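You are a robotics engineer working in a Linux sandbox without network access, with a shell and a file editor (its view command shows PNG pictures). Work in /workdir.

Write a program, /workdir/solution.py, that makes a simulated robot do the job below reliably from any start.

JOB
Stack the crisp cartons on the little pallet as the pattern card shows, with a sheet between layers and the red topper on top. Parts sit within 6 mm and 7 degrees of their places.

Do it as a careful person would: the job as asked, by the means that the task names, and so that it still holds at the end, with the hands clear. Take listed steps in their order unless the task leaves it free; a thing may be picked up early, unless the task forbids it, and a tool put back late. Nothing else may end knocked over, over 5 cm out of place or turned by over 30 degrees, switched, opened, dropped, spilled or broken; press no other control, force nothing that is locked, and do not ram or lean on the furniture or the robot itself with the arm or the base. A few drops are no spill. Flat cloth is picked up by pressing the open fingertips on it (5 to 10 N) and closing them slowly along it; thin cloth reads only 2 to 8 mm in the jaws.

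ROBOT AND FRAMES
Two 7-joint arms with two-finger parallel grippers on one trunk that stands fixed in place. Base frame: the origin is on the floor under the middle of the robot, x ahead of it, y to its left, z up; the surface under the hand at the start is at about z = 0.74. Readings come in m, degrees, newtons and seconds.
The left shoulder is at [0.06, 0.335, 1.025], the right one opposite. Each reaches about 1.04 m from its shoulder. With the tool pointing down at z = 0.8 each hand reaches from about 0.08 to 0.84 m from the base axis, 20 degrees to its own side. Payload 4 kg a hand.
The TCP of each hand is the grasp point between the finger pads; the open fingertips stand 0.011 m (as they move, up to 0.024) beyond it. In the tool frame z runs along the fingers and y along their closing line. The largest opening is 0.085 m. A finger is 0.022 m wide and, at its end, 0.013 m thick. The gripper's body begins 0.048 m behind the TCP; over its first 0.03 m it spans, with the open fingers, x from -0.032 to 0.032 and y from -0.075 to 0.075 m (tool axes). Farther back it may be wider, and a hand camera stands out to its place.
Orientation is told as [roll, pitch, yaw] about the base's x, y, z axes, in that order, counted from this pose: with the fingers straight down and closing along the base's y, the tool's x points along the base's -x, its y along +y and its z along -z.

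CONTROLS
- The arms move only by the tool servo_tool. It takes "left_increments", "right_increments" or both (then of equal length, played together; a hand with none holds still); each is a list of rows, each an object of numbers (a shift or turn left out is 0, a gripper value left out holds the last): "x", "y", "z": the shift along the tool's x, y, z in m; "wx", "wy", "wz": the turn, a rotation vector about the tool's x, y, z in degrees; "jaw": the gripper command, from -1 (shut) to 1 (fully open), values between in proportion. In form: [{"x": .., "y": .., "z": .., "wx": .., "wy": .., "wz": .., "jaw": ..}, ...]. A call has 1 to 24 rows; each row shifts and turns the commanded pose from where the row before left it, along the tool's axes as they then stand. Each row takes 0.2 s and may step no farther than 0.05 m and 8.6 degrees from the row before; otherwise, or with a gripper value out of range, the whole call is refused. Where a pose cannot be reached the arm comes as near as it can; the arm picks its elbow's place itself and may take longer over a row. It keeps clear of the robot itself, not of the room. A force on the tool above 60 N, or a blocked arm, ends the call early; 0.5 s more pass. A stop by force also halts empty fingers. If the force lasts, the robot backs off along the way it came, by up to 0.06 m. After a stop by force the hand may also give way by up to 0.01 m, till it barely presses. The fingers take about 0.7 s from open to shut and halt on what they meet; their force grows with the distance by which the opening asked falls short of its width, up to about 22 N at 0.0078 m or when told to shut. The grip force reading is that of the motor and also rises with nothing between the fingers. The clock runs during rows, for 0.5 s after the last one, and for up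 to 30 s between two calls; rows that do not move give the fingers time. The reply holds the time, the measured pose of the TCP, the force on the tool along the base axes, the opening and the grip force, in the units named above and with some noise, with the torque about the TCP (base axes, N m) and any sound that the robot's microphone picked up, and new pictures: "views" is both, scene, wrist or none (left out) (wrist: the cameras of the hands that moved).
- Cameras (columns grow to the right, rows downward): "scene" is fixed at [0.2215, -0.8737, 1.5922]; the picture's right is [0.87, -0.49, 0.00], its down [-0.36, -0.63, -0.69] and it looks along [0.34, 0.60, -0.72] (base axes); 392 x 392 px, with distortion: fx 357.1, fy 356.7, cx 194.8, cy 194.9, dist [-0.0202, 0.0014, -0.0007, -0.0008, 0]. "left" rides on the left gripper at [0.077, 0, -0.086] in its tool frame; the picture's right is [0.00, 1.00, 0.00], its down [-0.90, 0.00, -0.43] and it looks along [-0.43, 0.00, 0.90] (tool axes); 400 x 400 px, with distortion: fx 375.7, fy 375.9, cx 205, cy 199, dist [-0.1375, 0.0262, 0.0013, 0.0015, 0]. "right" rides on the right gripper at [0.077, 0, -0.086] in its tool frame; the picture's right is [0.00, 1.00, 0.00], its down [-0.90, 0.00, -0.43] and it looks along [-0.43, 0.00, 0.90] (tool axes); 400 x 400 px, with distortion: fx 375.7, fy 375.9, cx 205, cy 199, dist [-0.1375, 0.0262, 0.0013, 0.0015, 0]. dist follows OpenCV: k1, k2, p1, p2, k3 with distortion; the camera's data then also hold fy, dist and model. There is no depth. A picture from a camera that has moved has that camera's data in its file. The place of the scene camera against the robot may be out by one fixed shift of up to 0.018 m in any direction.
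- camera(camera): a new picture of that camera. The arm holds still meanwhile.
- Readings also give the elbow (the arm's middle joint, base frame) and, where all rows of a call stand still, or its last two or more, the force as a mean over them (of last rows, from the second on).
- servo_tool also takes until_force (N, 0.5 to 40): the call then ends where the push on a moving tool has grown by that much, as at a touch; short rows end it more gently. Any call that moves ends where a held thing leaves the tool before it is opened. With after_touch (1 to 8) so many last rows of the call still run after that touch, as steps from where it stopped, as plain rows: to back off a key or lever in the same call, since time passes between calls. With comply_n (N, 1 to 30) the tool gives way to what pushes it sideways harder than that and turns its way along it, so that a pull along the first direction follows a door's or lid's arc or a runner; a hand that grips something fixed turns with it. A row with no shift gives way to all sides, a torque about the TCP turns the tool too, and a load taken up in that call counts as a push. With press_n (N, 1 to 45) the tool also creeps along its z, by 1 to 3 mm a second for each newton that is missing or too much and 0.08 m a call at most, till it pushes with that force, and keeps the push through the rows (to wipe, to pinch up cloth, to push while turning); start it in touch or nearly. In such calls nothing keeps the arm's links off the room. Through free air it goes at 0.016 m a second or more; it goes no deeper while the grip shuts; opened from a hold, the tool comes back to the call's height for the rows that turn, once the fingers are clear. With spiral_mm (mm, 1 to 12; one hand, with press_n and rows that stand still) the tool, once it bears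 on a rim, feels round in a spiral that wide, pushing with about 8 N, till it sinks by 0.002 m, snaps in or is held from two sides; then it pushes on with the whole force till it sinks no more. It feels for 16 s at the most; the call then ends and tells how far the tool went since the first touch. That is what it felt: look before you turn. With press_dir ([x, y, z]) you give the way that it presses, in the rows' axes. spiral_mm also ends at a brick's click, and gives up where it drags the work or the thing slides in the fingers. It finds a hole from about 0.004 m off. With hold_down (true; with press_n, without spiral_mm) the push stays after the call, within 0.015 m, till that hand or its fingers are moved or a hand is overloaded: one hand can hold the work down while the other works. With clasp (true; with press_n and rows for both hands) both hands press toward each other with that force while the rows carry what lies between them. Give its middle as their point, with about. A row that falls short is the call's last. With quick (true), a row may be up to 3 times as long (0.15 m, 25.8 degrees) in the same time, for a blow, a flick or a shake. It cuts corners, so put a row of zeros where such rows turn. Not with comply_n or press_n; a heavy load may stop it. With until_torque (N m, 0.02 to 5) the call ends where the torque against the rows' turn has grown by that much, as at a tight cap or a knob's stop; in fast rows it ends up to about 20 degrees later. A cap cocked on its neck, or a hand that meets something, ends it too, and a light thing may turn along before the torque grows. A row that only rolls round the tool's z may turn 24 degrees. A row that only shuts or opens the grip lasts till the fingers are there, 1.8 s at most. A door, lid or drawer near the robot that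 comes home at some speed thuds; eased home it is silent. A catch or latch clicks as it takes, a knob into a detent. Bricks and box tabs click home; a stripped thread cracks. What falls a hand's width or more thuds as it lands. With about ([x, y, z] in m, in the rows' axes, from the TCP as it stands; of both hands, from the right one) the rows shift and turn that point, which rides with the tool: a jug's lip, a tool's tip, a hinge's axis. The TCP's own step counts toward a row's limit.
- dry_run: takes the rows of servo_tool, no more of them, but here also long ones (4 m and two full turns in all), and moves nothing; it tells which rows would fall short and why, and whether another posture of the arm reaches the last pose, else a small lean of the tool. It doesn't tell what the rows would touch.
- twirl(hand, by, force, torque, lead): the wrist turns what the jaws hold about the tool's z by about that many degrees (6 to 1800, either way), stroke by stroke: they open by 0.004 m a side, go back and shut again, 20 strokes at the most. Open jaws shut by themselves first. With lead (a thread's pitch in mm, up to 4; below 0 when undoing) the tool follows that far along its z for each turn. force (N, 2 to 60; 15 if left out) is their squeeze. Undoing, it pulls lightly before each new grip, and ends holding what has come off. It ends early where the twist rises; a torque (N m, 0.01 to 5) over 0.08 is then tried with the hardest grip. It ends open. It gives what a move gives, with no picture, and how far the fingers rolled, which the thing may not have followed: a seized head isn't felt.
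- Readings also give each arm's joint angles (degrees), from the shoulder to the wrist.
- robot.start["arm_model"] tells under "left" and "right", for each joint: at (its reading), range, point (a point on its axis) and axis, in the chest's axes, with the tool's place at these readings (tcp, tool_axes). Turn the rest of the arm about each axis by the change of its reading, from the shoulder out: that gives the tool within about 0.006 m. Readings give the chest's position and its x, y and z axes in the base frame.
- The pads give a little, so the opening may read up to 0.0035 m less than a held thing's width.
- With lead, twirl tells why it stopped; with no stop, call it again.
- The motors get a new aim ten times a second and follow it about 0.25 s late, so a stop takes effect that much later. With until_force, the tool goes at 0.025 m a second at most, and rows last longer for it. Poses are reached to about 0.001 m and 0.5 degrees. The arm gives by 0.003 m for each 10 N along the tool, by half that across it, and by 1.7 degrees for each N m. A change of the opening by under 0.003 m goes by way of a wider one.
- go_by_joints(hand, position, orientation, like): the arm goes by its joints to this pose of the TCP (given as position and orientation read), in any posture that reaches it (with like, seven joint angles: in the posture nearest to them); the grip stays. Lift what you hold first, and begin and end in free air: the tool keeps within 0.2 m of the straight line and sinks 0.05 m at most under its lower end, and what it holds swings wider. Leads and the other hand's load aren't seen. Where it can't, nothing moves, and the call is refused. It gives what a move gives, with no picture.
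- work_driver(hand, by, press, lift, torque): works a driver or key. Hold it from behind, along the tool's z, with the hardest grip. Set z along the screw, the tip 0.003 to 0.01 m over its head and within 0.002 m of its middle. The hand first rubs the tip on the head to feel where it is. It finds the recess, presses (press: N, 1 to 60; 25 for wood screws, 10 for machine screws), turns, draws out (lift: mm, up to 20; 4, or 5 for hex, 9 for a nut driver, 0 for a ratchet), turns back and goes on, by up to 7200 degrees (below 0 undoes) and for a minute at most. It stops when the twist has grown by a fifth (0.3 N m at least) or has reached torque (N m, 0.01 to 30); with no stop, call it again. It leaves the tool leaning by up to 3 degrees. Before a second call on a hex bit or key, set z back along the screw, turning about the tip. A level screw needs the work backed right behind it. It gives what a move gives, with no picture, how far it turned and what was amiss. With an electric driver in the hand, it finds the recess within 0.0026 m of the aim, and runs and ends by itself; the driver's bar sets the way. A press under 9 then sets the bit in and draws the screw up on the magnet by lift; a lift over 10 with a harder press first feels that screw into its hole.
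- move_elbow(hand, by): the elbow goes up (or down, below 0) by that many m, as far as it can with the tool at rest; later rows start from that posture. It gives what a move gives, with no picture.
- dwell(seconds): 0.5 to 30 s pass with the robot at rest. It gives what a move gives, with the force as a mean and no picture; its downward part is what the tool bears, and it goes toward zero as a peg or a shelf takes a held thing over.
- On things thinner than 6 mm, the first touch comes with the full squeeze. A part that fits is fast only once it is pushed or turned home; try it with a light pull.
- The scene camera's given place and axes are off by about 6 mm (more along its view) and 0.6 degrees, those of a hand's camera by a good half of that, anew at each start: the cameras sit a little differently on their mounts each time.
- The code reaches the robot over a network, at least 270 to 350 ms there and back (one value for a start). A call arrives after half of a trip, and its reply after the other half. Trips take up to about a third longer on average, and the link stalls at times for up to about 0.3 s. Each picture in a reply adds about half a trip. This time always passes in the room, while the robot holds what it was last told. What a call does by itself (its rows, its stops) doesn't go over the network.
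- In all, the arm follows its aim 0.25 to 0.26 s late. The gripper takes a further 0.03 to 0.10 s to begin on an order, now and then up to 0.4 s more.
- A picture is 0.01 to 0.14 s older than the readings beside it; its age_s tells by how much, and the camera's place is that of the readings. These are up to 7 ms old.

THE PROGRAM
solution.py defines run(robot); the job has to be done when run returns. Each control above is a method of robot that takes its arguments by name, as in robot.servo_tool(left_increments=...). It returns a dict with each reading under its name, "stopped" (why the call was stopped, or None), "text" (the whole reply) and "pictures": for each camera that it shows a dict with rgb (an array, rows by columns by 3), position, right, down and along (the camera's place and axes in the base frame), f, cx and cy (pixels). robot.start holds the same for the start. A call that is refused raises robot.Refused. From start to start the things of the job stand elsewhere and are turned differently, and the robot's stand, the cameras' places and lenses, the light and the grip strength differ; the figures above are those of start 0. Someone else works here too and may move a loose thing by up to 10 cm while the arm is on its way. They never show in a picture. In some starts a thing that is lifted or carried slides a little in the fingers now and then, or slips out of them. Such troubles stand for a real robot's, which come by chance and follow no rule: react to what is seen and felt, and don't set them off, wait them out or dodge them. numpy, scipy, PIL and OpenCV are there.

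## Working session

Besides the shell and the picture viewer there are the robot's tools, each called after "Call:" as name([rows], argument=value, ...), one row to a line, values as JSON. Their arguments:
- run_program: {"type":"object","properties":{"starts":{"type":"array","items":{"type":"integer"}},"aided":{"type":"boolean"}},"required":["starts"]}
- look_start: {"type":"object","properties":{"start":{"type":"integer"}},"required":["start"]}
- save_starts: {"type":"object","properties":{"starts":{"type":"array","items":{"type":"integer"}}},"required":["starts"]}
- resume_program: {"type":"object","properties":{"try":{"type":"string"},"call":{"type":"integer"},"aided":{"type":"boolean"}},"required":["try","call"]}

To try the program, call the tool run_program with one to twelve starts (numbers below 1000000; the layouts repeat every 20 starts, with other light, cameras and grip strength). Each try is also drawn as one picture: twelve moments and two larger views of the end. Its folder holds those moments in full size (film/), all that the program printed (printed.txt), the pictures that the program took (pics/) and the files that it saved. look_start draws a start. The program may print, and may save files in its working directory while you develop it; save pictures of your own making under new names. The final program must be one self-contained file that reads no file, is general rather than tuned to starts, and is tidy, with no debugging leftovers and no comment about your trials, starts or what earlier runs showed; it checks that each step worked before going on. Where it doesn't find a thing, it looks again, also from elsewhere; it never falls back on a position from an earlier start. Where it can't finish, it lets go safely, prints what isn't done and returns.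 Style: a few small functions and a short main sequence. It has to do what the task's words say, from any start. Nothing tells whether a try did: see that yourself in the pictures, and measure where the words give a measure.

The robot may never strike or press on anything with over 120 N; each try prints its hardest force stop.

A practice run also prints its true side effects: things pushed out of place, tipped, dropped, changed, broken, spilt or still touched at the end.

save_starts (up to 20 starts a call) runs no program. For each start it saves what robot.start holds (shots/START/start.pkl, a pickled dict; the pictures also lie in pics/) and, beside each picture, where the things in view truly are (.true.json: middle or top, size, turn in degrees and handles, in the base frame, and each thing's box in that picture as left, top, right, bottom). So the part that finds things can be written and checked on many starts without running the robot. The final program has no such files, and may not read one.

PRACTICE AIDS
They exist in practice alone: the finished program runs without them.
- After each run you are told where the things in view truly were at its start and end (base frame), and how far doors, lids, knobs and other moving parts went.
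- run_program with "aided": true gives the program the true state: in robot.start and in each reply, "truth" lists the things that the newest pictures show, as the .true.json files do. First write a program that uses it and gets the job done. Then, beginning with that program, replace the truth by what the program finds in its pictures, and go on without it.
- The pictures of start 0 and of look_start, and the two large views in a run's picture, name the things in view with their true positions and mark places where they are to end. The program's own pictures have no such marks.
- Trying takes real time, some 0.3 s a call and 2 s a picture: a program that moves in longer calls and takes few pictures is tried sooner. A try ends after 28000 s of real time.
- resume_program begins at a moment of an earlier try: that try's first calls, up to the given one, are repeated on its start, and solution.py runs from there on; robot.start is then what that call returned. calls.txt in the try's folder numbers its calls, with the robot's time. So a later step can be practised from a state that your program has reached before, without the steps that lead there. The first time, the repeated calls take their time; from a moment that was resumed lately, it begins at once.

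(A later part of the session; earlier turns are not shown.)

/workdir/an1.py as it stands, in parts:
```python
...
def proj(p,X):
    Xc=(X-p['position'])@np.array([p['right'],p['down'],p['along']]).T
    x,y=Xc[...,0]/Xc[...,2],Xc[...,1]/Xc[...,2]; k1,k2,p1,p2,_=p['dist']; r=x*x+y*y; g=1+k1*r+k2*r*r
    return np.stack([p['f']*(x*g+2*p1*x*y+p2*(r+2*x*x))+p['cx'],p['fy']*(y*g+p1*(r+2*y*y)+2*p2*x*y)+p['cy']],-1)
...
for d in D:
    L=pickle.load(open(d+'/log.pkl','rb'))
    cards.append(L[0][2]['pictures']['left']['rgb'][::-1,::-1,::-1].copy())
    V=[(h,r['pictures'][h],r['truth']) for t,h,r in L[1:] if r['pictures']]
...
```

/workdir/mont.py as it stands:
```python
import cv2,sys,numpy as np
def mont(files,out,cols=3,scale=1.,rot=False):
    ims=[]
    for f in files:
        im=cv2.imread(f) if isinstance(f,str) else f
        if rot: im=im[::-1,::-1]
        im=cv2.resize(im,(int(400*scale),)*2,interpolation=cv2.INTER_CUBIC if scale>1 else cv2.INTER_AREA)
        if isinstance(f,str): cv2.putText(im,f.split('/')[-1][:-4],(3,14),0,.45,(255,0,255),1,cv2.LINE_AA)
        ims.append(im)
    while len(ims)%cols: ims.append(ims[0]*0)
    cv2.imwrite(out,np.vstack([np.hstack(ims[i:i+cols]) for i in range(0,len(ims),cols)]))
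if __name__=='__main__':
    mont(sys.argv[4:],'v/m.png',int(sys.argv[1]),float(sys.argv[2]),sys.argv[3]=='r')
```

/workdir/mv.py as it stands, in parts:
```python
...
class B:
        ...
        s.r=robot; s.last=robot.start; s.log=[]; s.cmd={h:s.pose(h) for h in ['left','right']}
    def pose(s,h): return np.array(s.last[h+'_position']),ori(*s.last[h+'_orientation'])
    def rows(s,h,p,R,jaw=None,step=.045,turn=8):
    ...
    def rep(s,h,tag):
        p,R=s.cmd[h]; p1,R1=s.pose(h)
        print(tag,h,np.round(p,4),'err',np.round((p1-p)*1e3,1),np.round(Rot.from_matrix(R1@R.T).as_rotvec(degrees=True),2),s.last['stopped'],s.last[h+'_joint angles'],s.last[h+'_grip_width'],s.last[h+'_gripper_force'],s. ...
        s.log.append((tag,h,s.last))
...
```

View /workdir/v/m.png

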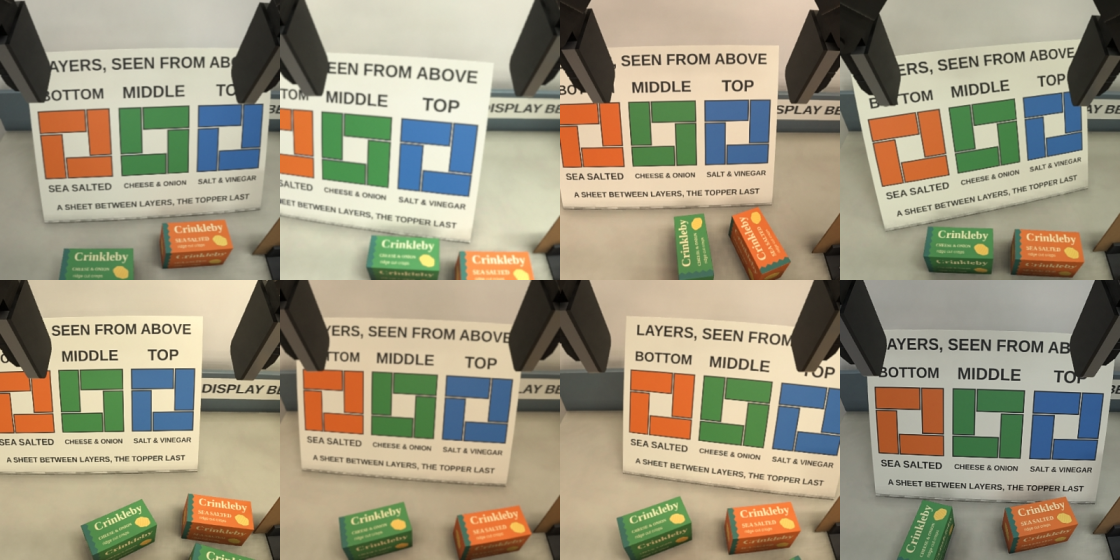

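```bash
mkdir -p /workdir/src; cd /workdir; cat > src/a_geom.py <<'E'
"""Stack the crisp cartons on the pallet as the pattern card shows.

Everything is found with the hand cameras: colours give rough places, and a fit of each thing's
edges gives exact ones (and the error of the cameras' mounts). Lengths are in m, angles in degrees.
"""
import itertools

import cv2
import numpy as np
from scipy import ndimage
from scipy.spatial.transform import Rotation

TABLE = 0.74
CARTON = np.array([0.104, 0.050, 0.066])
SHEET = np.array([0.158, 0.158, 0.003])
PALLET_HEIGHT = 0.032
TOPPER_PLATE = 0.014
TOPPER_HEIGHT = 0.071

# The pattern card: pinwheels of four, bottom to top; the middle one is mirrored.
LAYERS = (("orange", 1), ("green", -1), ("blue", 1))
COLOURS = tuple(colour for colour, _ in LAYERS)
PINWHEEL = (0.027, 0.054)

# Boxes (middle, size) in each thing's own frame.
SHAPES = {colour: [((0, 0, 0), CARTON)] for colour in COLOURS}
SHAPES["sheet"] = [((0, 0, 0), SHEET)]
SHAPES["pallet"] = [((0, 0.0355 * i, 0), (0.170, 0.028, 0)) for i in range(-2, 3)]
SHAPES["topper"] = [((0, 0, TOPPER_PLATE / 2), (0.172, 0.172, TOPPER_PLATE)),
                    ((0, 0, (TOPPER_HEIGHT + TOPPER_PLATE) / 2),
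                     (0.140, 0.014, TOPPER_HEIGHT - TOPPER_PLATE))]

FINGERS_DOWN = np.diag([-1.0, 1.0, -1.0, 1.0])


# ---------------------------------------------------------------- geometry

def frame(x=0.0, y=0.0, z=0.0, roll=0.0, pitch=0.0, yaw=0.0):
    matrix = np.eye(4)
    matrix[:3, :3] = Rotation.from_euler("xyz", [roll, pitch, yaw], degrees=True).as_matrix()
    matrix[:3, 3] = x, y, z
    return matrix


def angles(matrix):
    return Rotation.from_matrix(matrix[:3, :3]).as_euler("xyz", degrees=True)


def inv(matrix):
    return np.linalg.inv(matrix)


def apply(matrix, points):
    return np.asarray(points) @ matrix[:3, :3].T + matrix[:3, 3]


def nudged(matrix, twist):
    """The frame after a shift and a turn (radians) along its own axes."""
    step = frame(*twist[:3])
    step[:3, :3] = Rotation.from_rotvec(twist[3:]).as_matrix()
    return matrix @ step


def shifted(matrix, x=0.0, y=0.0, z=0.0):
    return frame(x, y, z) @ matrix


def boxes_at(pose, shape):
    """Boxes as (frame, half size)."""
    boxes = []
    for middle, size in shape:
        at = pose.copy()
        at[:3, 3] = apply(pose, middle)
        boxes.append((at, np.array(size) / 2))
    return boxes


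def box_edges(shape, spacing):
    """Middles and spans of short pieces of all edges of these boxes."""
    middles, spans = [], []
    for middle, size in shape:
        for axis in np.flatnonzero(size):
            count = int(np.ceil(size[axis] / spacing))
            steps = [np.unique([-side / 2, side / 2]) for side in size]
            steps[axis] = ((np.arange(count) + 0.5) / count - 0.5) * size[axis]
            for point in itertools.product(*steps):
                middles.append(np.add(middle, point))
                spans.append(np.eye(3)[axis] * size[axis] / count)
    return np.array(middles), np.array(spans)


def distance(points, boxes):
    """Distance of each point from the nearest box, below zero inside."""
    nearest = np.full(np.shape(points)[:-1], 1.0)
    for at, half in boxes:
        out = np.abs((points - at[:3, 3]) @ at[:3, :3]) - half
        gap = np.linalg.norm(np.maximum(out, 0), axis=-1) + np.minimum(out.max(-1), 0)
        nearest = np.minimum(nearest, gap)
    return nearest


def hidden(eye, points, boxes, grow):
    """Which points lie behind one of the boxes, seen from the eye."""
    result = np.zeros(len(points), bool)
    rays = points - eye
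    end = 1 - 4 * max(grow, 0) / np.linalg.norm(rays, axis=1)
    for at, half in boxes:
        start = (eye - at[:3, 3]) @ at[:3, :3]
        rate = rays @ at[:3, :3] + 1e-12
        reach = np.maximum(half + grow, 0)
        one, other = (-reach - start) / rate, (reach - start) / rate
        enter, leave = np.minimum(one, other).max(1), np.maximum(one, other).min(1)
        result |= (enter < leave) & (enter < end) & (leave > 0)
    return result


def fingertip(opening):
    """How far the fingertips stand beyond the TCP."""
    return np.sqrt(0.0575 ** 2 - (opening / 2 - 0.0055) ** 2) - 0.033


def finger_shape(opening):
    tip, shape = fingertip(opening), []
    for side in (-1, 1):
        shape += [((0, side * (opening / 2 + 0.007), tip - 0.019), (0.022, 0.014, 0.038)),
                  ((0, side * (opening / 2 + 0.018), tip - 0.067), (0.038, 0.032, 0.054))]
    return shape


def hand_shape(opening):
    return finger_shape(opening) + [
        ((0, 0, -0.095), (0.076, 0.130, 0.070)),        # gripper body
        ((0, 0, -0.240), (0.096, 0.096, 0.240)),        # wrist
        ((0.072, 0, -0.096), (0.064, 0.036, 0.048)),    # camera
        ((0.060, 0, -0.152), (0.040, 0.096, 0.036)),    # housing above the camera
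        ((-0.048, 0, -0.100), (0.024, 0.030, 0.040))]   # plug


class Thing:
    def __init__(self, kind, pose):
        self.kind, self.pose = kind, pose
        self.shape = SHAPES[kind]

    @property
    def place(self):
        return self.pose[:3, 3]

    def boxes(self):
        return boxes_at(self.pose, self.shape)


def boxes_of(things, but=None):
    return [box for thing in things if thing is not but for box in thing.boxes()]

E
cat > src/b_vision.py <<'E'

# ---------------------------------------------------------------- seeing

# Hue, saturation and brightness (against the table's) after white balance.
TINTS = {"orange": ((9, 26), (0.30, 1), (0.2, 9)), "green": ((95, 190), (0.16, 1), (0.15, 9)),
         "blue": ((200, 235), (0.25, 1), (0.15, 9)), "band": ((150, 200), (0.16, 1), (0.15, 9)),
         "topper": ((-12, 8), (0.40, 1), (0.2, 9)), "sheet": ((23, 34), (0.34, 0.58), (0.2, 1.15)),
         "pallet": ((27, 50), (0.12, 0.42), (0.85, 9))}
EDGE_PIECE = 0.012
EDGE_CONTRAST = 3.0


class Camera:
    """What is learnt about a hand camera: the error of its mount and its colour of grey."""

    def __init__(self):
        self.mount = np.eye(4)
        self.greys = []

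    def learn_grey(self, rgb):
        pixels = rgb[:240:4, ::4].reshape(-1, 3) + 1.0
        top = pixels.max(1)
        grey = pixels[(pixels.min(1) > 0.68 * top) & (top > 110) & (top < 253)]
        if len(self.greys) < 8 and len(grey) > 500:
            self.greys.append(np.median(grey, axis=0))

    @property
    def grey(self):
        return np.median(self.greys, axis=0) if self.greys else np.full(3, 190.0)


class View:
    """One picture of a hand camera."""

    def __init__(self, picture, camera, tool, opening):
        self.camera, self.tool, self.lens = camera, tool, picture
        self.rgb = cv2.GaussianBlur(np.float32(picture["rgb"]), (0, 0), 0.7)
        self.given = frame(*picture["position"])
        self.given[:3, :3] = np.transpose([picture[axis] for axis in ("right", "down", "along")])
        self.fingers = boxes_at(tool, finger_shape(opening))
        self.masks = {}
        camera.learn_grey(self.rgb)

    @property
    def pose(self):
        return self.given @ self.camera.mount

    def project(self, points):
        local = apply(inv(self.pose), points)
        depth = np.maximum(local[..., 2], 1e-3)
        x, y = np.clip(local[..., 0] / depth, -1.2, 1.2), np.clip(local[..., 1] / depth, -1.2, 1.2)
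        k1, k2, p1, p2, k3 = self.lens["dist"]
        r2 = x * x + y * y
        radial = 1 + r2 * (k1 + r2 * (k2 + r2 * k3))
        u = x * radial + 2 * p1 * x * y + p2 * (r2 + 2 * x * x)
        v = y * radial + 2 * p2 * x * y + p1 * (r2 + 2 * y * y)
        return np.stack([self.lens["f"] * u + self.lens["cx"],
                         self.lens["fy"] * v + self.lens["cy"]], -1)

    def shows(self, points, obstacles=()):
        pixels, eye = self.project(points), self.pose[:3, 3]
        seen = ((pixels > 4) & (pixels < np.array(self.rgb.shape[1::-1]) - 5)).all(1)
        seen[seen] = ~hidden(eye, points[seen], self.fingers, 0.002)
        seen[seen] = ~hidden(eye, points[seen], obstacles, 0.0007)
        return seen

    def tinted(self, name):
        hsv = cv2.cvtColor(np.float32(self.rgb / self.camera.grey), cv2.COLOR_RGB2HSV)
        hsv[..., 0] = (hsv[..., 0] + 30) % 360 - 30
        low, high = np.transpose(TINTS[name])
        return ((hsv >= low) & (hsv <= high)).all(-1)

    def mask(self, kind):
        """Where the picture has this kind's colour; a carton's print counts as carton."""
        if kind not in self.masks:
            mask = self.tinted(kind)
            if kind in COLOURS:
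                mask = ndimage.binary_closing(np.pad(mask | self.tinted("band"), 3, "edge"),
                                              iterations=2)[3:-3, 3:-3]
                mask = ndimage.binary_fill_holes(mask)
            self.masks[kind] = np.float32(mask)
        return self.masks[kind]


def sample(image, pixels):
    flat = np.float32(pixels).reshape(-1, 2)
    padded = np.pad(flat, ((0, 512 - len(flat) % 512), (0, 0))).reshape(-1, 512, 2)
    values = cv2.remap(image, padded, None, cv2.INTER_LINEAR, borderMode=cv2.BORDER_REPLICATE)
    return values.reshape(-1, *image.shape[2:])[:len(flat)].reshape(*pixels.shape[:-1], *image.shape[2:])


EDGES = {kind: box_edges(shape, EDGE_PIECE) for kind, shape in SHAPES.items()}


def visible_edges(thing, view, obstacles):
    middles, spans = EDGES[thing.kind]
    middles, spans = apply(thing.pose, middles), spans @ thing.pose[:3, :3].T
    keep = view.shows(middles)
    keep[keep] = ~hidden(view.pose[:3, 3], middles[keep], thing.boxes(), -0.0002)
    for end in (-0.35, 0.35):
        keep[keep] = view.shows((middles + end * spans)[keep], obstacles)
    keep &= np.linalg.norm(view.project(middles + spans) - view.project(middles), axis=1) > 3
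    return middles[keep], spans[keep]


def edge_offsets(view, middles, spans, reach):
    """Normals of the edge pieces in the picture, and how far along them a real edge lies."""
    along = view.project(middles[:, None] + np.linspace(-0.35, 0.35, 5)[:, None] * spans[:, None])
    normals = (along[:, -1] - along[:, 0]) @ [[0, 1], [-1, 0]]
    normals /= np.linalg.norm(normals, axis=1, keepdims=True)
    steps = np.arange(-reach - 1, reach + 1.1, 0.5)
    profile = sample(view.rgb, along[:, :, None] + steps[:, None] * normals[:, None, None]).mean(1)
    slope = np.linalg.norm(profile[:, 2:] - profile[:, :-2], axis=-1)
    before, here, after, steps = slope[:, :-2], slope[:, 1:-1], slope[:, 2:], steps[2:-2]
    peaks = (here >= before) & (here > after) & (here > EDGE_CONTRAST)
    best = (np.arange(len(here)), (peaks * np.sqrt(here) * np.exp(-(steps / reach) ** 2)).argmax(1))
    fine = (after - before)[best] / np.maximum((2 * here - before - after)[best], 1e-6)
    return normals, np.where(peaks[best], steps[best[1]] + 0.25 * fine, np.nan)


def edge_equations(thing, view, obstacles, reach):
    """Offsets of the edges, and their change with a nudge of the thing and of the camera."""
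    middles, spans = visible_edges(thing, view, obstacles)
    if len(middles) == 0:
        return np.zeros(0), np.zeros((0, 6)), np.zeros((0, 6))
    normals, offsets = edge_offsets(view, middles, spans, reach)
    moved = view.project(middles[:, None] + 1e-5 * np.eye(3)) - view.project(middles)[:, None]
    pull = np.einsum("nij,nj->ni", moved, normals) / 1e-5
    rates = []
    for pose in (thing.pose, view.pose):
        local = pull @ pose[:3, :3]
        rates.append(np.hstack([local, np.cross(apply(inv(pose), middles), local)]))
    return offsets, rates[0], -rates[1]


def resting(thing):
    """The nudges that keep a thing on its support: two shifts and a turn about the vertical."""
    axes = thing.pose[:3, :3]
    return np.transpose([[*axes[0], 0, 0, 0], [*axes[1], 0, 0, 0], [0, 0, 0, *axes[2]]])


def fit(things, views, others=(), reaches=(6, 4, 3, 2, 2), freedom=resting, cameras=()):
    """Move the things (and the cameras' mounts) till their edges match the pictures."""
    for reach in reaches:
        ways = [freedom(thing) for thing in things]
        starts = np.cumsum([0] + [way.shape[1] for way in ways] + [6] * len(cameras))
        rows, offsets = [], []
        for i, thing in enumerate(things):
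            near = [other for other in [*things, *others]
                    if np.linalg.norm(other.place - thing.place) < 0.3]
            obstacles = boxes_of(near, but=thing)
            for view in views:
                offset, by_thing, by_camera = edge_equations(thing, view, obstacles, reach)
                row = np.zeros((len(offset), starts[-1]))
                row[:, starts[i]:starts[i + 1]] = by_thing @ ways[i]
                if view.camera in cameras:
                    first = starts[len(things) + cameras.index(view.camera)]
                    row[:, first:first + 6] = by_camera
                rows.append(row[np.isfinite(offset)])
                offsets.append(offset[np.isfinite(offset)])
        step = np.split(robust_solve(np.vstack(rows), np.concatenate(offsets), reach / 4), starts[1:])
        for thing, way, part in zip(things, ways, step):
            thing.pose = nudged(thing.pose, way @ part)
        for camera, part in zip(cameras, step[len(things):]):
            camera.mount = nudged(camera.mount, part)


def robust_solve(rows, offsets, scale):
    step, damping = np.zeros(rows.shape[1]), 2000 * np.eye(rows.shape[1])
    for width in (4 * scale, 2 * scale, scale, scale):
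        weighted = rows.T / (1 + ((offsets - rows @ step) / width) ** 2)
        step = np.linalg.solve(weighted @ rows + damping, weighted @ offsets)
    return step


def support(thing, views, others=()):
    """The share of the thing's visible edges that the pictures bear out (0 if too few show)."""
    obstacles = boxes_of(others, but=thing)
    offsets = np.concatenate([edge_equations(thing, view, obstacles, 2.5)[0] for view in views])
    return np.mean(np.abs(np.nan_to_num(offsets, nan=9)) < 1.3) if len(offsets) >= 10 else 0.0


CELL = 0.003
BENCH = ((0.12, 0.82), (-0.85, 0.55))


def colour_map(kind, views, height, others):
    """On a level plane over the bench: the share of the views that see this kind's colour."""
    xs, ys = (np.arange(low, high, CELL) for low, high in BENCH)
    points = np.stack(np.meshgrid(xs, ys, [height], indexing="ij"), -1).reshape(-1, 3)
    votes, voters = np.zeros(len(points)), np.zeros(len(points))
    tall = [(at, half) for at, half in boxes_of(others)
            if at[2, 3] + np.abs(at[2, :3]) @ half > height + 0.01]
    for view in views:
        seen = view.shows(points, tall)
        votes[seen] += sample(view.mask(kind), view.project(points[seen]))
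        voters += seen
    return np.float32((votes / (voters + 0.1)) ** 2).reshape(len(xs), len(ys))


def outline_kernel(thing):
    """Positive on the thing's footprint, negative on a rim round it."""
    span = np.arange(-45, 46) * CELL
    points = np.stack(np.meshgrid(span, span, [0], indexing="ij"), -1)[:, :, 0]
    columns = [(shifted(at, z=-at[2, 3]), half + np.abs(at[2, :3])) for at, half in thing.boxes()]
    gap = distance(points, columns)
    inside, rim = gap < CELL / 2, (gap >= CELL / 2) & (gap < 0.014)
    return np.float32(inside / inside.sum() - rim / rim.sum())


def guesses(kind, lie, height, views, others, count):
    """The likeliest places for a thing that lies like this, by its colour at this height."""
    colours, yaws = colour_map(kind, views, height, others), np.arange(0, 180, 5)
    scores = np.array([cv2.filter2D(colours, -1, outline_kernel(Thing(kind, frame(yaw=yaw) @ lie)),
                                    borderType=cv2.BORDER_CONSTANT) for yaw in yaws])
    best, found = scores.max(0), []
    while len(found) < count and best.max() > 0.15:
        i, j = np.unravel_index(best.argmax(), best.shape)
        at = frame(BENCH[0][0] + i * CELL, BENCH[1][0] + j * CELL, yaw=yaws[scores[:, i, j].argmax()])
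        found.append(Thing(kind, at @ lie))
        found[-1].score = best.max()
        cv2.circle(best, (int(j), int(i)), int(0.04 / CELL), 0, -1)
    return found

E
cat > dev.py <<'E'
import pickle,glob,time,sys
for f in sorted(glob.glob('/workdir/src/[ab]_*.py')): exec(open(f).read())
from mont import mont
def mkview(r,h,cams):
    return View(r['pictures'][h],cams[h],frame(*r[h+'_position'],*r[h+'_orientation'])@FINGERS_DOWN,r[h+'_grip_width'])
def load(d):
    L=pickle.load(open(d+'/log.pkl','rb')); cams={'left':Camera(),'right':Camera()}
    V=[mkview(r,h,cams) for t,h,r in L[1:] if r['pictures']]
    T=[]
    for t,h,r in L:
        for x in r.get('truth',[]):
            if not any(o['name']==x['name'] and np.linalg.norm(np.subtract(o['centre'],x['centre']))<.01 for o in T): T.append(x)
    return V,cams,T
def kindof(t):
    w=t['name'].split()
    return w[0] if w[-1]=='carton' else w[-1]
def err(th,T):
    c=[t for t in T if kindof(t)==th.kind]
    t=min(c,key=lambda t:np.linalg.norm(th.place[:2]-t['centre'][:2]))
    yaw=np.degrees(np.arctan2(th.pose[1,0],th.pose[0,0]))
    return np.r_[(th.place[:2]-t['centre'][:2])*1e3,(yaw-t['yaw']+90)%180-90]
def draw(v,things,scale=2):
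    im=cv2.resize(v.lens['rgb'][...,::-1],None,fx=scale,fy=scale,interpolation=cv2.INTER_CUBIC)
    for th in things:
        m,s=visible_edges(th,v,boxes_of(things,but=th))
        if not len(m): continue
        n,o=edge_offsets(v,m,s,2.5)
        for a,b,oo in zip(v.project(m-.25*s),v.project(m+.25*s),o):
            cv2.line(im,*[tuple(np.int32(((q+.5)*scale-.5)*16)) for q in (a,b)],(0,255,0) if abs(oo)<1.3 else (255,0,255),1,cv2.LINE_AA,4)
    return im
E
cat > t1.py <<'E'
from dev import *
np.set_printoptions(precision=1,suppress=True,linewidth=200)
for d in sorted(glob.glob('runs/00[67]_*')):
    V,cams,T=load(d); t0=time.time(); print(d)
    G={}
    G['sheet']=guesses('sheet',frame(z=.825,roll=90),.898,V,[],4)
    G['pallet']=guesses('pallet',frame(z=.772),.772,V,[],2)
    G['topper']=guesses('topper',frame(z=.74),.754,V,[],2)
    for c in COLOURS: G[c]=guesses(c,frame(z=.773),.806,V,G['sheet'][:2],6)
    for k,g in G.items(): print('  ',k,' '.join('%.2f:%d,%d,%d'%(t.score,*err(t,T)) for t in g))
    print(time.time()-t0)
E
python3 t1.py
```

```text
runs/006_start0
   sheet 0.48:-3,4,0 0.43:-6,5,0 0.31:-3,46,0 0.30:-3,-37,0
   pallet 0.71:1,3,0 0.50:-37,0,0
   topper 0.81:-3,4,-90 0.47:-12,-34,-90
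   orange 0.81:4,1,-2 0.76:-3,1,-1 0.71:4,2,0 0.59:1,-2,2 0.45:0,40,-1 0.43:4,-41,-2
   green 0.78:-1,5,2 0.74:4,0,1 0.74:0,2,0 0.71:1,-1,-1 0.42:2,44,-3 0.42:3,-37,-5
   blue 0.82:4,0,0 0.78:-2,5,1 0.73:-1,5,-1 0.71:2,2,0 0.44:-5,44,1 0.42:1,38,0
13.546836376190186
runs/006_start13
   sheet 0.51:-6,3,0 0.42:-6,2,0 0.33:-6,-38,0 0.33:-6,45,0
   pallet 0.63:1,1,0 0.44:-37,-1,0
   topper 0.84:0,0,88 0.50:-39,-2,88
   orange 0.77:0,-2,-1 0.74:3,1,-3 0.72:1,0,3 0.72:4,-2,-1 0.46:-2,35,-1 0.39:0,-37,7
   green 0.82:0,-1,3 0.80:2,2,-1 0.79:5,-1,-1 0.75:2,0,-2 0.43:-1,-38,-2 0.43:0,-36,-1
   blue 0.88:0,-1,0 0.84:2,-2,-2 0.81:2,3,-3 0.70:-2,-2,1 0.52:308,45,-8 0.48:5,-35,-3
11.740942001342773
runs/007_start112
   sheet 0.47:-8,4,0 0.36:-8,-37,0 0.29:-8,46,0 0.23:51,-39,0
   pallet 0.61:2,3,0 0.44:40,6,0
   topper 0.84:0,6,2 0.46:-21,-26,2
   orange 0.79:4,-1,1 0.70:3,3,-2 0.69:0,4,0 0.61:6,4,-3 0.48:325,205,-69 0.44:179,270,-10
   green 0.78:3,3,2 0.74:0,1,3 0.71:9,2,0 0.64:-1,7,0 0.43:210,36,83 0.43:189,91,3
   blue 0.79:0,5,3 0.76:6,0,1 0.75:7,3,-2 0.71:2,3,0 0.54:397,0,83 0.44:379,36,-7
11.61413311958313
runs/007_start139
   sheet 0.48:-4,-1,0 0.45:-6,6,0 0.40:-6,48,0 0.33:-4,-42,0
   pallet 0.66:0,1,0 0.40:0,-40,0
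   topper 0.83:3,0,-88 0.46:0,-38,-3
   orange 0.83:1,-1,-2 0.65:1,4,1 0.59:-3,2,0 0.51:259,127,-59 0.49:4,4,-1 0.45:1,40,-2
   green 0.78:4,2,1 0.72:-1,1,-3 0.72:6,4,2 0.65:0,3,1 0.58:171,-47,11 0.40:9,43,2
   blue 0.79:3,0,2 0.79:4,1,1 0.73:3,6,-1 0.73:7,2,1 0.44:0,-32,-1 0.40:0,45,-1
11.749049425125122
runs/007_start22
   sheet 0.45:-6,1,0 0.44:-6,0,0 0.29:-6,-40,0 0.29:-6,43,0
   pallet 0.52:-1,2,0 0.35:40,2,0
   topper 0.75:3,9,-88 0.44:-30,-11,-88
   orange 0.79:2,0,1 0.79:3,2,-4 0.73:-3,-1,-1 0.62:1,7,-1 0.42:0,-38,1 0.41:6,-37,1
   green 0.76:5,0,-4 0.75:0,0,-1 0.72:2,5,-1 0.67:-1,-2,3 0.37:-1,-33,-1 0.36:-12,-37,4
   blue 0.81:1,1,1 0.75:2,7,0 0.74:4,-3,-2 0.69:1,3,-2 0.43:7,-37,1 0.41:-4,40,1
11.326381206512451
runs/007_start44
   sheet 0.63:-4,1,0 0.43:-4,-40,0 0.43:-4,43,0 0.29:-2,2,0
   pallet 0.79:-1,0,0 0.49:-40,-2,0
   topper 0.89:-1,0,0 0.51:2,38,0
   orange 0.83:-1,3,3 0.77:0,-1,-2 0.71:-3,1,2 0.57:1,1,-1 0.56:210,277,-8 0.44:323,180,-17
   green 0.84:0,0,2 0.80:-2,1,-2 0.68:3,4,-2 0.65:2,0,-3 0.50:201,-28,-22 0.44:0,42,2
   blue 0.83:0,2,1 0.81:-3,1,-2 0.80:-1,3,0 0.73:0,-3,2 0.51:389,39,70 0.45:392,-21,75
12.031373977661133
runs/007_start67
   sheet 0.58:-6,-1,0 0.47:-7,3,0 0.46:-6,40,0 0.38:-6,-43,0
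   pallet 0.69:0,0,0 0.46:-38,2,0
   topper 0.86:0,0,-88 0.50:5,-38,-88
   orange 0.80:-3,2,-1 0.79:1,-1,1 0.68:0,2,0 0.67:-4,1,0 0.45:4,37,1 0.45:-2,-40,6
   green 0.82:0,3,2 0.79:-4,3,-2 0.76:2,1,0 0.70:-4,3,-3 0.59:173,-134,-28 0.42:29,31,-3
   blue 0.83:-1,1,3 0.81:0,0,0 0.79:0,0,-1 0.77:2,2,1 0.49:347,-88,1 0.46:368,-121,86
11.346011400222778
runs/007_start89
   sheet 0.61:-4,0,0 0.54:-4,2,0 0.43:-4,-41,0 0.41:-4,42,0
   pallet 0.79:0,1,0 0.51:-38,-1,0
   topper 0.85:0,1,1 0.48:14,-37,1
   orange 0.82:1,-1,-1 0.81:-1,1,0 0.71:-1,1,-1 0.71:2,0,-3 0.59:146,211,-11 0.48:149,250,-11
   green 0.82:1,2,3 0.81:1,0,2 0.81:3,1,-3 0.76:-1,-3,-1 0.51:170,-87,-81 0.47:-2,-36,3
   blue 0.85:0,-1,0 0.82:-2,1,0 0.79:0,3,-1 0.71:0,-2,1 0.56:342,-50,-1 0.44:0,-38,-1
11.221811532974243
```

```bash
cd /workdir; python3 - <<'E'
s=open('src/b_vision.py').read()
s=s.replace('''        seen[seen] = ~hidden(eye, points[seen], self.fingers, 0.002)
''','''        low = seen & (pixels[:, 1] > self.lens["cy"])
        seen[low] = ~hidden(eye, points[low], self.fingers, 0.002)
''')
s=s.replace('''        cv2.circle(best, (int(j), int(i)), int(0.04 / CELL), 0, -1)
''','''        best[distance(bench_grid(height), found[-1].boxes()) < 0.024] = 0
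''')
s=s.replace('''def colour_map(kind, views, height, others):
    """On a level plane over the bench: the share of the views that see this kind's colour."""
    xs, ys = (np.arange(low, high, CELL) for low, high in BENCH)
    points = np.stack(np.meshgrid(xs, ys, [height], indexing="ij"), -1).reshape(-1, 3)
''','''def bench_grid(height):
    xs, ys = (np.arange(low, high, CELL) for low, high in BENCH)
    return np.stack(np.meshgrid(xs, ys, [height], indexing="ij"), -1)[:, :, 0]


def colour_map(kind, views, height, others):
    """On a level plane over the bench: the share of the views that see this kind's colour."""
    grid = bench_grid(height)
    points = grid.reshape(-1, 3)
''').replace(".reshape(len(xs), len(ys))",".reshape(grid.shape[:2])")
open('src/b_vision.py','w').write(s)
s=open('src/a_geom.py').read()
s=s.replace('''        enter, leave = np.minimum(one, other).max(1), np.maximum(one, other).min(1)
''','''        enter, leave = np.minimum(one, other).max(0), np.maximum(one, other).min(0)
''').replace('''        start = (eye - at[:3, 3]) @ at[:3, :3]
        rate = rays @ at[:3, :3] + 1e-12
        reach = np.maximum(half + grow, 0)
''','''        start = ((eye - at[:3, 3]) @ at[:3, :3])[:, None]
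        rate = at[:3, :3].T @ rays.T + 1e-12
        reach = np.maximum(half + grow, 0)[:, None]
''')
open('src/a_geom.py','w').write(s)
E
cat > t2.py <<'E'
from dev import *
np.set_printoptions(precision=1,suppress=True,linewidth=200)
out={}
for d in sorted(glob.glob('runs/00[67]_*')):
    V,cams,T=load(d); t0=time.time(); print(d)
    th=guesses('pallet',frame(z=.772),.772,V,[],1)
    for c in COLOURS: th+=guesses(c,frame(z=.773),.806,V,[],3)
    t1=time.time()
    fit(th,V,cameras=list(cams.values()),reaches=(7,6,4,3,2,2))
    t2=time.time()
    for h,c in cams.items(): print('  ',h,c.mount[:3,3]*1e3,angles(c.mount).round(2).tolist(),end='')
    print()
    sh=guesses('sheet',frame(z=.825,roll=90),.898,V,th,4)
    tp=guesses('topper',frame(z=.74),.754,V,th,1); tp.append(Thing('topper',tp[0].pose@frame(yaw=90)))
    ex=[]
    for c in COLOURS: ex+=guesses(c,frame(z=.773),.806,V,sh[:1],6)
    for t in sh+tp+ex:
        o=[x for x in th if np.linalg.norm(x.place-t.place)>.03]; fit([t],V,o); t.sup=support(t,V,o)
    print('   pallet',err(th[0],T),support(th[0],V,th))
    for g in (sh,tp,ex[:6],ex[6:12],ex[12:]): print('    ',g[0].kind,' '.join('%.2f/%.2f:%.1f,%.1f,%.1f'%(t.score,t.sup,*err(t,T)) for t in g))
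    print(t1-t0,t2-t1,time.time()-t2)
    al=[th[0]]+[t for t in sh+ex if t.sup>.55]+[max(tp,key=lambda t:t.sup)]
    out[d]=([(t.kind,t.pose) for t in al],{h:c.mount for h,c in cams.items()})
    if d.endswith('t0'): mont([draw(V[i],al) for i in (0,2,4,6,8,12)],'v/m.png',3,1.5)
pickle.dump(out,open('fit1.pkl','wb'))
E
python3 t2.py
```

```text
runs/006_start0
   left [3.2 5.  1.3] [0.2, 0.01, -0.12]   right [-0.   2.5 -2.2] [0.38, 0.49, -0.16]
   pallet [-0.1  0.8  0.1] 0.9932014833127317
     sheet 0.50/0.63:0.0,0.9,0.4 0.50/0.68:-0.0,0.9,0.2 0.22/0.27:24.3,7.6,40.4 0.22/0.21:-34.0,11.9,-6.6Traceback (most recent call last):
  File "/workdir/t2.py", line 20, in <module>
    for g in (sh,tp,ex[:6],ex[6:12],ex[12:]): print('    ',g[0].kind,' '.join('%.2f/%.2f:%.1f,%.1f,%.1f'%(t.score,t.sup,*err(t,T)) for t in g))
                                                                     ~~~~~~~~^^^^^^^^^^^^^^^^^^^^^^^^^^^^^^^^^^^^^^^^^^^^^^^^^^^^^^^^^^^^^^^^^
  File "/workdir/t2.py", line 20, in <genexpr>
    for g in (sh,tp,ex[:6],ex[6:12],ex[12:]): print('    ',g[0].kind,' '.join('%.2f/%.2f:%.1f,%.1f,%.1f'%(t.score,t.sup,*err(t,T)) for t in g))
                                                                                                          ^^^^^^^
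AttributeError: 'Thing' object has no attribute 'score'
```

View /workdir/v/m.png

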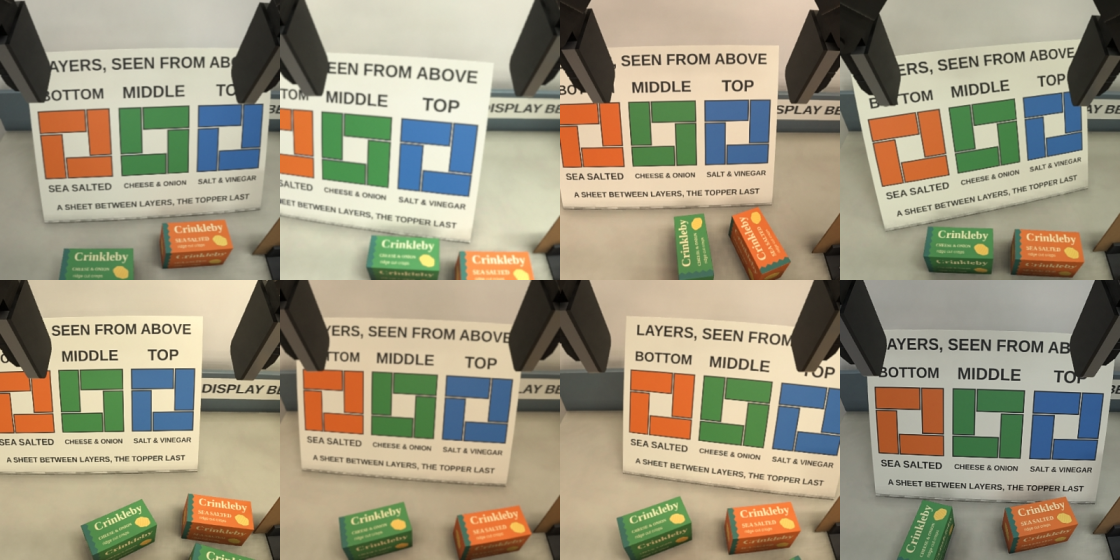

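```bash
cd /workdir; sed -i 's/%(t.score,t.sup/%(getattr(t,"score",0),t.sup/' t2.py; python3 t2.py
```

```text
runs/006_start0
   left [3.2 5.  1.3] [0.2, 0.01, -0.12]   right [-0.   2.5 -2.2] [0.38, 0.49, -0.16]
   pallet [-0.1  0.8  0.1] 0.9932014833127317
     sheet 0.50/0.63:0.0,0.9,0.4 0.50/0.68:-0.0,0.9,0.2 0.22/0.27:24.3,7.6,40.4 0.22/0.21:-34.0,11.9,-6.6
     topper 0.85/0.55:0.2,0.3,-89.5 0.00/0.76:0.1,0.5,0.5
     orange 0.90/0.97:0.8,-0.8,-0.0 0.86/0.96:0.4,0.1,0.3 0.76/0.94:-0.1,-0.3,0.2 0.65/0.89:0.7,-1.4,-0.4 0.18/0.49:-0.9,74.0,-0.3 0.16/0.49:10.1,-78.3,8.4
     green 0.81/0.99:0.7,-0.7,0.1 0.80/0.99:-0.7,-0.0,-0.7 0.80/0.87:-0.0,-0.7,-0.2 0.75/0.95:0.5,-0.6,0.2 0.91/0.95:0.6,-0.6,-0.4 0.84/0.99:-0.3,0.5,0.5
     blue 0.79/0.99:-0.8,0.7,0.4 0.79/0.95:0.2,-0.5,0.3 0.18/0.52:1.2,75.1,-0.9
7.479986906051636 1.653188705444336 11.785249710083008
runs/006_start13
   left [3.5 0.9 1.1] [-0.26, -0.27, 0.16]   right [-0.   0.5  1.2] [-0.13, -0.27, 0.15]
   pallet [-0.9  0.  -0.1] 0.9988344988344988
     sheet 0.52/0.51:-4.2,0.8,2.4 0.41/0.45:-3.8,0.1,-2.6 0.18/0.34:-33.0,5.2,-24.1 0.16/0.39:-32.2,-5.1,22.9
     topper 0.85/0.53:-1.1,-0.5,89.9 0.00/0.78:-1.2,-0.4,-0.0
     orange 0.77/0.94:-1.7,0.3,-0.6 0.76/0.95:1.9,-0.9,-0.4 0.75/0.99:-0.1,0.6,-0.4 0.74/0.94:0.6,-1.6,-0.2 0.17/0.50:-2.5,77.4,-0.6 0.16/0.54:0.7,-78.8,2.2
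     green 0.86/0.92:0.7,-0.2,-0.5 0.83/0.93:-1.9,0.2,-0.5 0.81/0.93:0.6,0.1,-0.2 0.78/0.94:1.1,-1.0,0.0 0.30/0.49:124.4,80.0,0.4 0.17/0.53:15.1,74.3,-16.7
     blue 0.89/0.96:-1.9,0.2,0.3 0.85/0.97:0.7,-0.3,0.2 0.82/0.98:0.2,-0.3,-1.0 0.73/0.98:-1.6,0.4,-0.6 0.52/0.29:297.7,42.9,-6.6 0.19/0.43:302.2,-34.8,-5.4
9.4986572265625 2.065692901611328 13.5831880569458
runs/007_start112
   left [ 2.6  3.  -7.8] [-0.14, -0.03, -0.04]   right [3.7 0.7 0.9] [-0.04, 0.26, 0.1]
   pallet [-0.   1.2  0.1] 0.9966284558327714
     sheet 0.57/0.75:-0.1,1.3,-0.2 0.21/0.76:-0.2,1.0,0.0 0.15/0.25:54.5,-63.5,-0.2
     topper 0.86/0.73:0.3,0.8,0.0 0.00/0.44:0.3,0.6,89.9
     orange 0.86/0.96:1.1,0.4,-0.5 0.78/0.93:1.0,-0.2,-0.4 0.78/0.97:0.2,1.1,-0.4 0.64/0.97:-0.0,1.3,0.1 0.48/0.44:330.0,211.2,-68.9 0.45/0.56:193.9,270.6,-11.3
     green 0.83/0.98:0.6,0.3,-0.2 0.83/0.99:1.8,0.2,0.2 0.68/0.96:0.6,1.4,-0.0 0.68/0.98:-0.3,1.1,-0.1 0.44/0.30:212.7,31.5,80.6 0.24/0.38:208.0,106.6,14.6
     blue 0.86/0.96:1.1,1.4,-0.2 0.83/1.00:-0.4,0.8,-0.5 0.80/0.98:0.2,1.0,-0.4 0.78/0.99:0.2,1.0,-0.2 0.54/0.40:397.8,-2.6,83.6 0.39/0.35:383.0,45.4,-7.7
7.4220216274261475 1.8129076957702637 13.122526168823242
runs/007_start139
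   left [ 6.2  4.6 -9.8] [0.03, -0.22, 0.08]   right [ 0.3 -0.3  0.1] [-0.12, -0.3, 0.07]
   pallet [-0.   1.2  0. ] 1.0
     sheet 0.50/0.74:-0.2,0.8,0.3 0.50/0.68:0.0,1.1,-0.1 0.18/0.30:-32.6,6.6,19.4 0.15/0.25:51.1,-66.7,-3.7
     topper 0.84/0.56:0.7,0.6,-89.4 0.00/0.79:0.2,0.6,0.5
     orange 0.83/0.95:-0.4,0.4,-0.2 0.78/0.99:0.8,-0.4,0.1 0.64/0.85:-0.2,0.5,0.0 0.61/0.92:-0.2,0.5,-0.5 0.53/0.47:252.5,118.7,-62.1 0.38/0.38:160.4,180.6,56.6
     green 0.83/0.94:0.3,0.8,-0.6 0.80/0.98:-0.2,0.8,-0.1 0.77/0.96:0.9,-0.6,-0.4 0.77/0.93:1.3,-1.0,-0.7 0.57/0.38:173.2,-55.9,15.5 0.89/0.96:0.6,-0.2,-0.0
     blue 0.88/0.96:0.4,0.5,-0.3 0.84/0.94:0.1,1.3,-0.1 0.79/0.99:-0.1,0.7,-0.3 0.25/0.41:375.0,-38.5,3.1
7.388146162033081 1.7158150672912598 13.929203987121582
runs/007_start22
   left [ 1.2  3.  -0.7] [0.21, 0.3, -0.5]   right [0.6 2.4 7.6] [0.25, 0.78, 0.21]
   pallet [-0.2 -0.1  0.3] 0.9114302812687014
     sheet 0.49/0.50:-3.5,-0.4,2.1 0.49/0.65:-0.2,-0.5,-0.7 0.22/0.28:-33.5,51.9,-53.8 0.21/0.25:-31.9,-12.1,-7.1
     topper 0.82/0.48:2.4,0.2,-89.4 0.00/0.69:2.1,0.5,0.4
     orange 0.86/0.97:-0.3,-0.9,0.1 0.79/0.91:-0.1,-1.7,-0.0 0.79/0.91:1.0,-0.1,0.2 0.72/0.89:-0.5,-1.6,-0.5 0.18/0.54:-6.8,-78.5,6.9 0.18/0.44:6.3,79.7,10.0
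     green 0.85/0.94:1.5,-0.4,0.7 0.80/0.96:0.0,-0.9,0.3 0.78/0.99:-0.3,-1.1,0.1 0.68/0.96:-0.1,-1.5,0.6 0.85/0.93:1.7,0.2,-0.5 0.84/0.92:-0.3,-1.2,0.1
     blue 0.84/0.96:1.0,-0.7,0.1 0.77/0.98:0.2,-1.7,0.2 0.20/0.60:0.3,-78.9,-4.6
7.854853868484497 2.055318832397461 13.464910507202148
runs/007_start44
   left [-0.7 -1.  -0.8] [-0.07, 0.38, -0.12]   right [-1.7  1.  -1.2] [0.36, 0.35, 0.1]
   pallet [-0.2 -0.5  0.1] 0.9825853985264568
     sheet 0.57/0.59:-1.1,0.5,-1.2 0.26/0.68:-0.1,-0.6,0.1 0.17/0.41:-0.9,103.9,1.0 0.17/0.29:64.7,-61.1,9.7
     topper 0.90/0.72:-0.2,-1.1,0.1 0.00/0.42:-0.4,-1.0,-89.9
     orange 0.86/0.96:-1.1,0.8,0.3 0.79/0.97:-0.0,-0.8,-0.3 0.73/0.93:-0.1,0.3,0.2 0.58/0.96:-0.9,-0.1,0.4 0.58/0.47:215.0,272.8,-10.1 0.25/0.30:330.8,221.8,-16.5
     green 0.90/0.89:0.1,0.1,0.5 0.80/0.95:-1.0,1.0,-0.2 0.68/0.98:-1.6,1.2,0.0 0.66/0.95:-0.8,-0.7,0.1 0.51/0.35:204.0,-27.6,-21.8 0.21/0.21:217.0,-111.1,6.5
     blue 0.85/0.98:-1.2,0.8,-0.2 0.84/0.99:-0.4,-0.7,0.1 0.82/0.93:-0.9,-0.2,0.2 0.75/0.96:-0.6,-1.4,0.2 0.52/0.35:373.0,10.0,-8.7 0.33/0.27:418.6,2.2,-8.7
9.562989950180054 2.6278469562530518 13.739635705947876
runs/007_start67
   left [ 1.6  0.5 -0.5] [0.1, 0.25, 0.04]   right [ 2.  -0.1 -4.7] [0.18, -0.23, -0.23]
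   pallet [-0.3 -0.9  0.1] 0.9900464499004645
     sheet 0.60/0.72:-0.1,-0.9,0.0 0.49/0.57:-0.0,-0.3,-0.2 0.17/0.33:-63.2,62.5,-3.2 0.15/0.32:5.4,-102.5,12.7
     topper 0.86/0.50:1.1,-1.1,-89.5 0.00/0.80:0.7,-1.1,0.6
     orange 0.85/0.98:-1.0,1.0,-0.1 0.82/0.91:-0.7,-1.3,0.0 0.71/0.98:-1.1,-0.2,-0.2 0.68/0.96:-0.6,1.2,-0.0 0.23/0.44:167.9,154.0,-10.3 0.15/0.42:4.1,71.8,4.0
     green 0.84/0.96:-0.8,0.4,0.6 0.82/0.97:-1.5,0.6,0.3 0.78/0.99:-0.4,-1.1,0.2 0.74/0.96:-1.1,1.3,-0.2 0.64/0.27:175.0,-142.2,-26.8 0.87/0.97:-1.4,0.6,-0.0
     blue 0.85/0.95:-0.2,-1.1,0.4 0.83/0.99:-0.7,-1.4,0.0 0.82/0.98:-0.7,0.3,0.0 0.52/0.35:352.0,-91.1,2.5 0.21/0.59:1.4,77.0,8.9
9.060879945755005 1.9417612552642822 13.849721431732178
runs/007_start89
   left [-0.4  1.6  2.9] [-0.17, 0.17, -0.43]   right [-0.1  0.3 -0.3] [0.08, 0.18, -0.05]
   pallet [-0.3 -0.4  0.2] 0.992266508030934
     sheet 0.60/0.77:-0.0,0.2,0.2 0.53/0.67:0.0,0.9,0.2 0.19/0.23:-2.7,-100.5,-0.0 0.16/0.26:-63.6,67.7,-0.3
     topper 0.85/0.73:0.6,0.1,-0.5 0.00/0.45:0.5,0.9,89.4
     orange 0.83/0.97:-2.3,0.9,0.2 0.82/0.94:0.5,-0.9,0.2 0.73/0.97:-0.8,-0.5,0.2 0.71/0.92:-1.1,1.3,-0.3 0.58/0.48:142.1,213.9,-15.4 0.29/0.31:282.4,129.4,4.4
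     green 0.85/0.96:-1.2,0.8,0.7 0.82/0.99:-2.2,-0.3,-0.1 0.81/0.99:-0.1,-1.5,0.6 0.79/0.99:-1.9,0.9,0.5 0.50/0.32:164.2,-83.0,-79.0 0.25/0.36:176.3,-167.5,-64.1
     blue 0.87/0.97:-2.0,0.3,-0.1 0.83/0.96:-0.1,-1.0,0.3 0.80/0.97:-1.2,0.1,0.5 0.71/0.92:-0.5,-1.4,0.0 0.55/0.40:342.2,-51.8,-1.8 0.19/0.52:392.6,-84.2,85.1
8.974168300628662 3.0015246868133545 13.77050495147705
```

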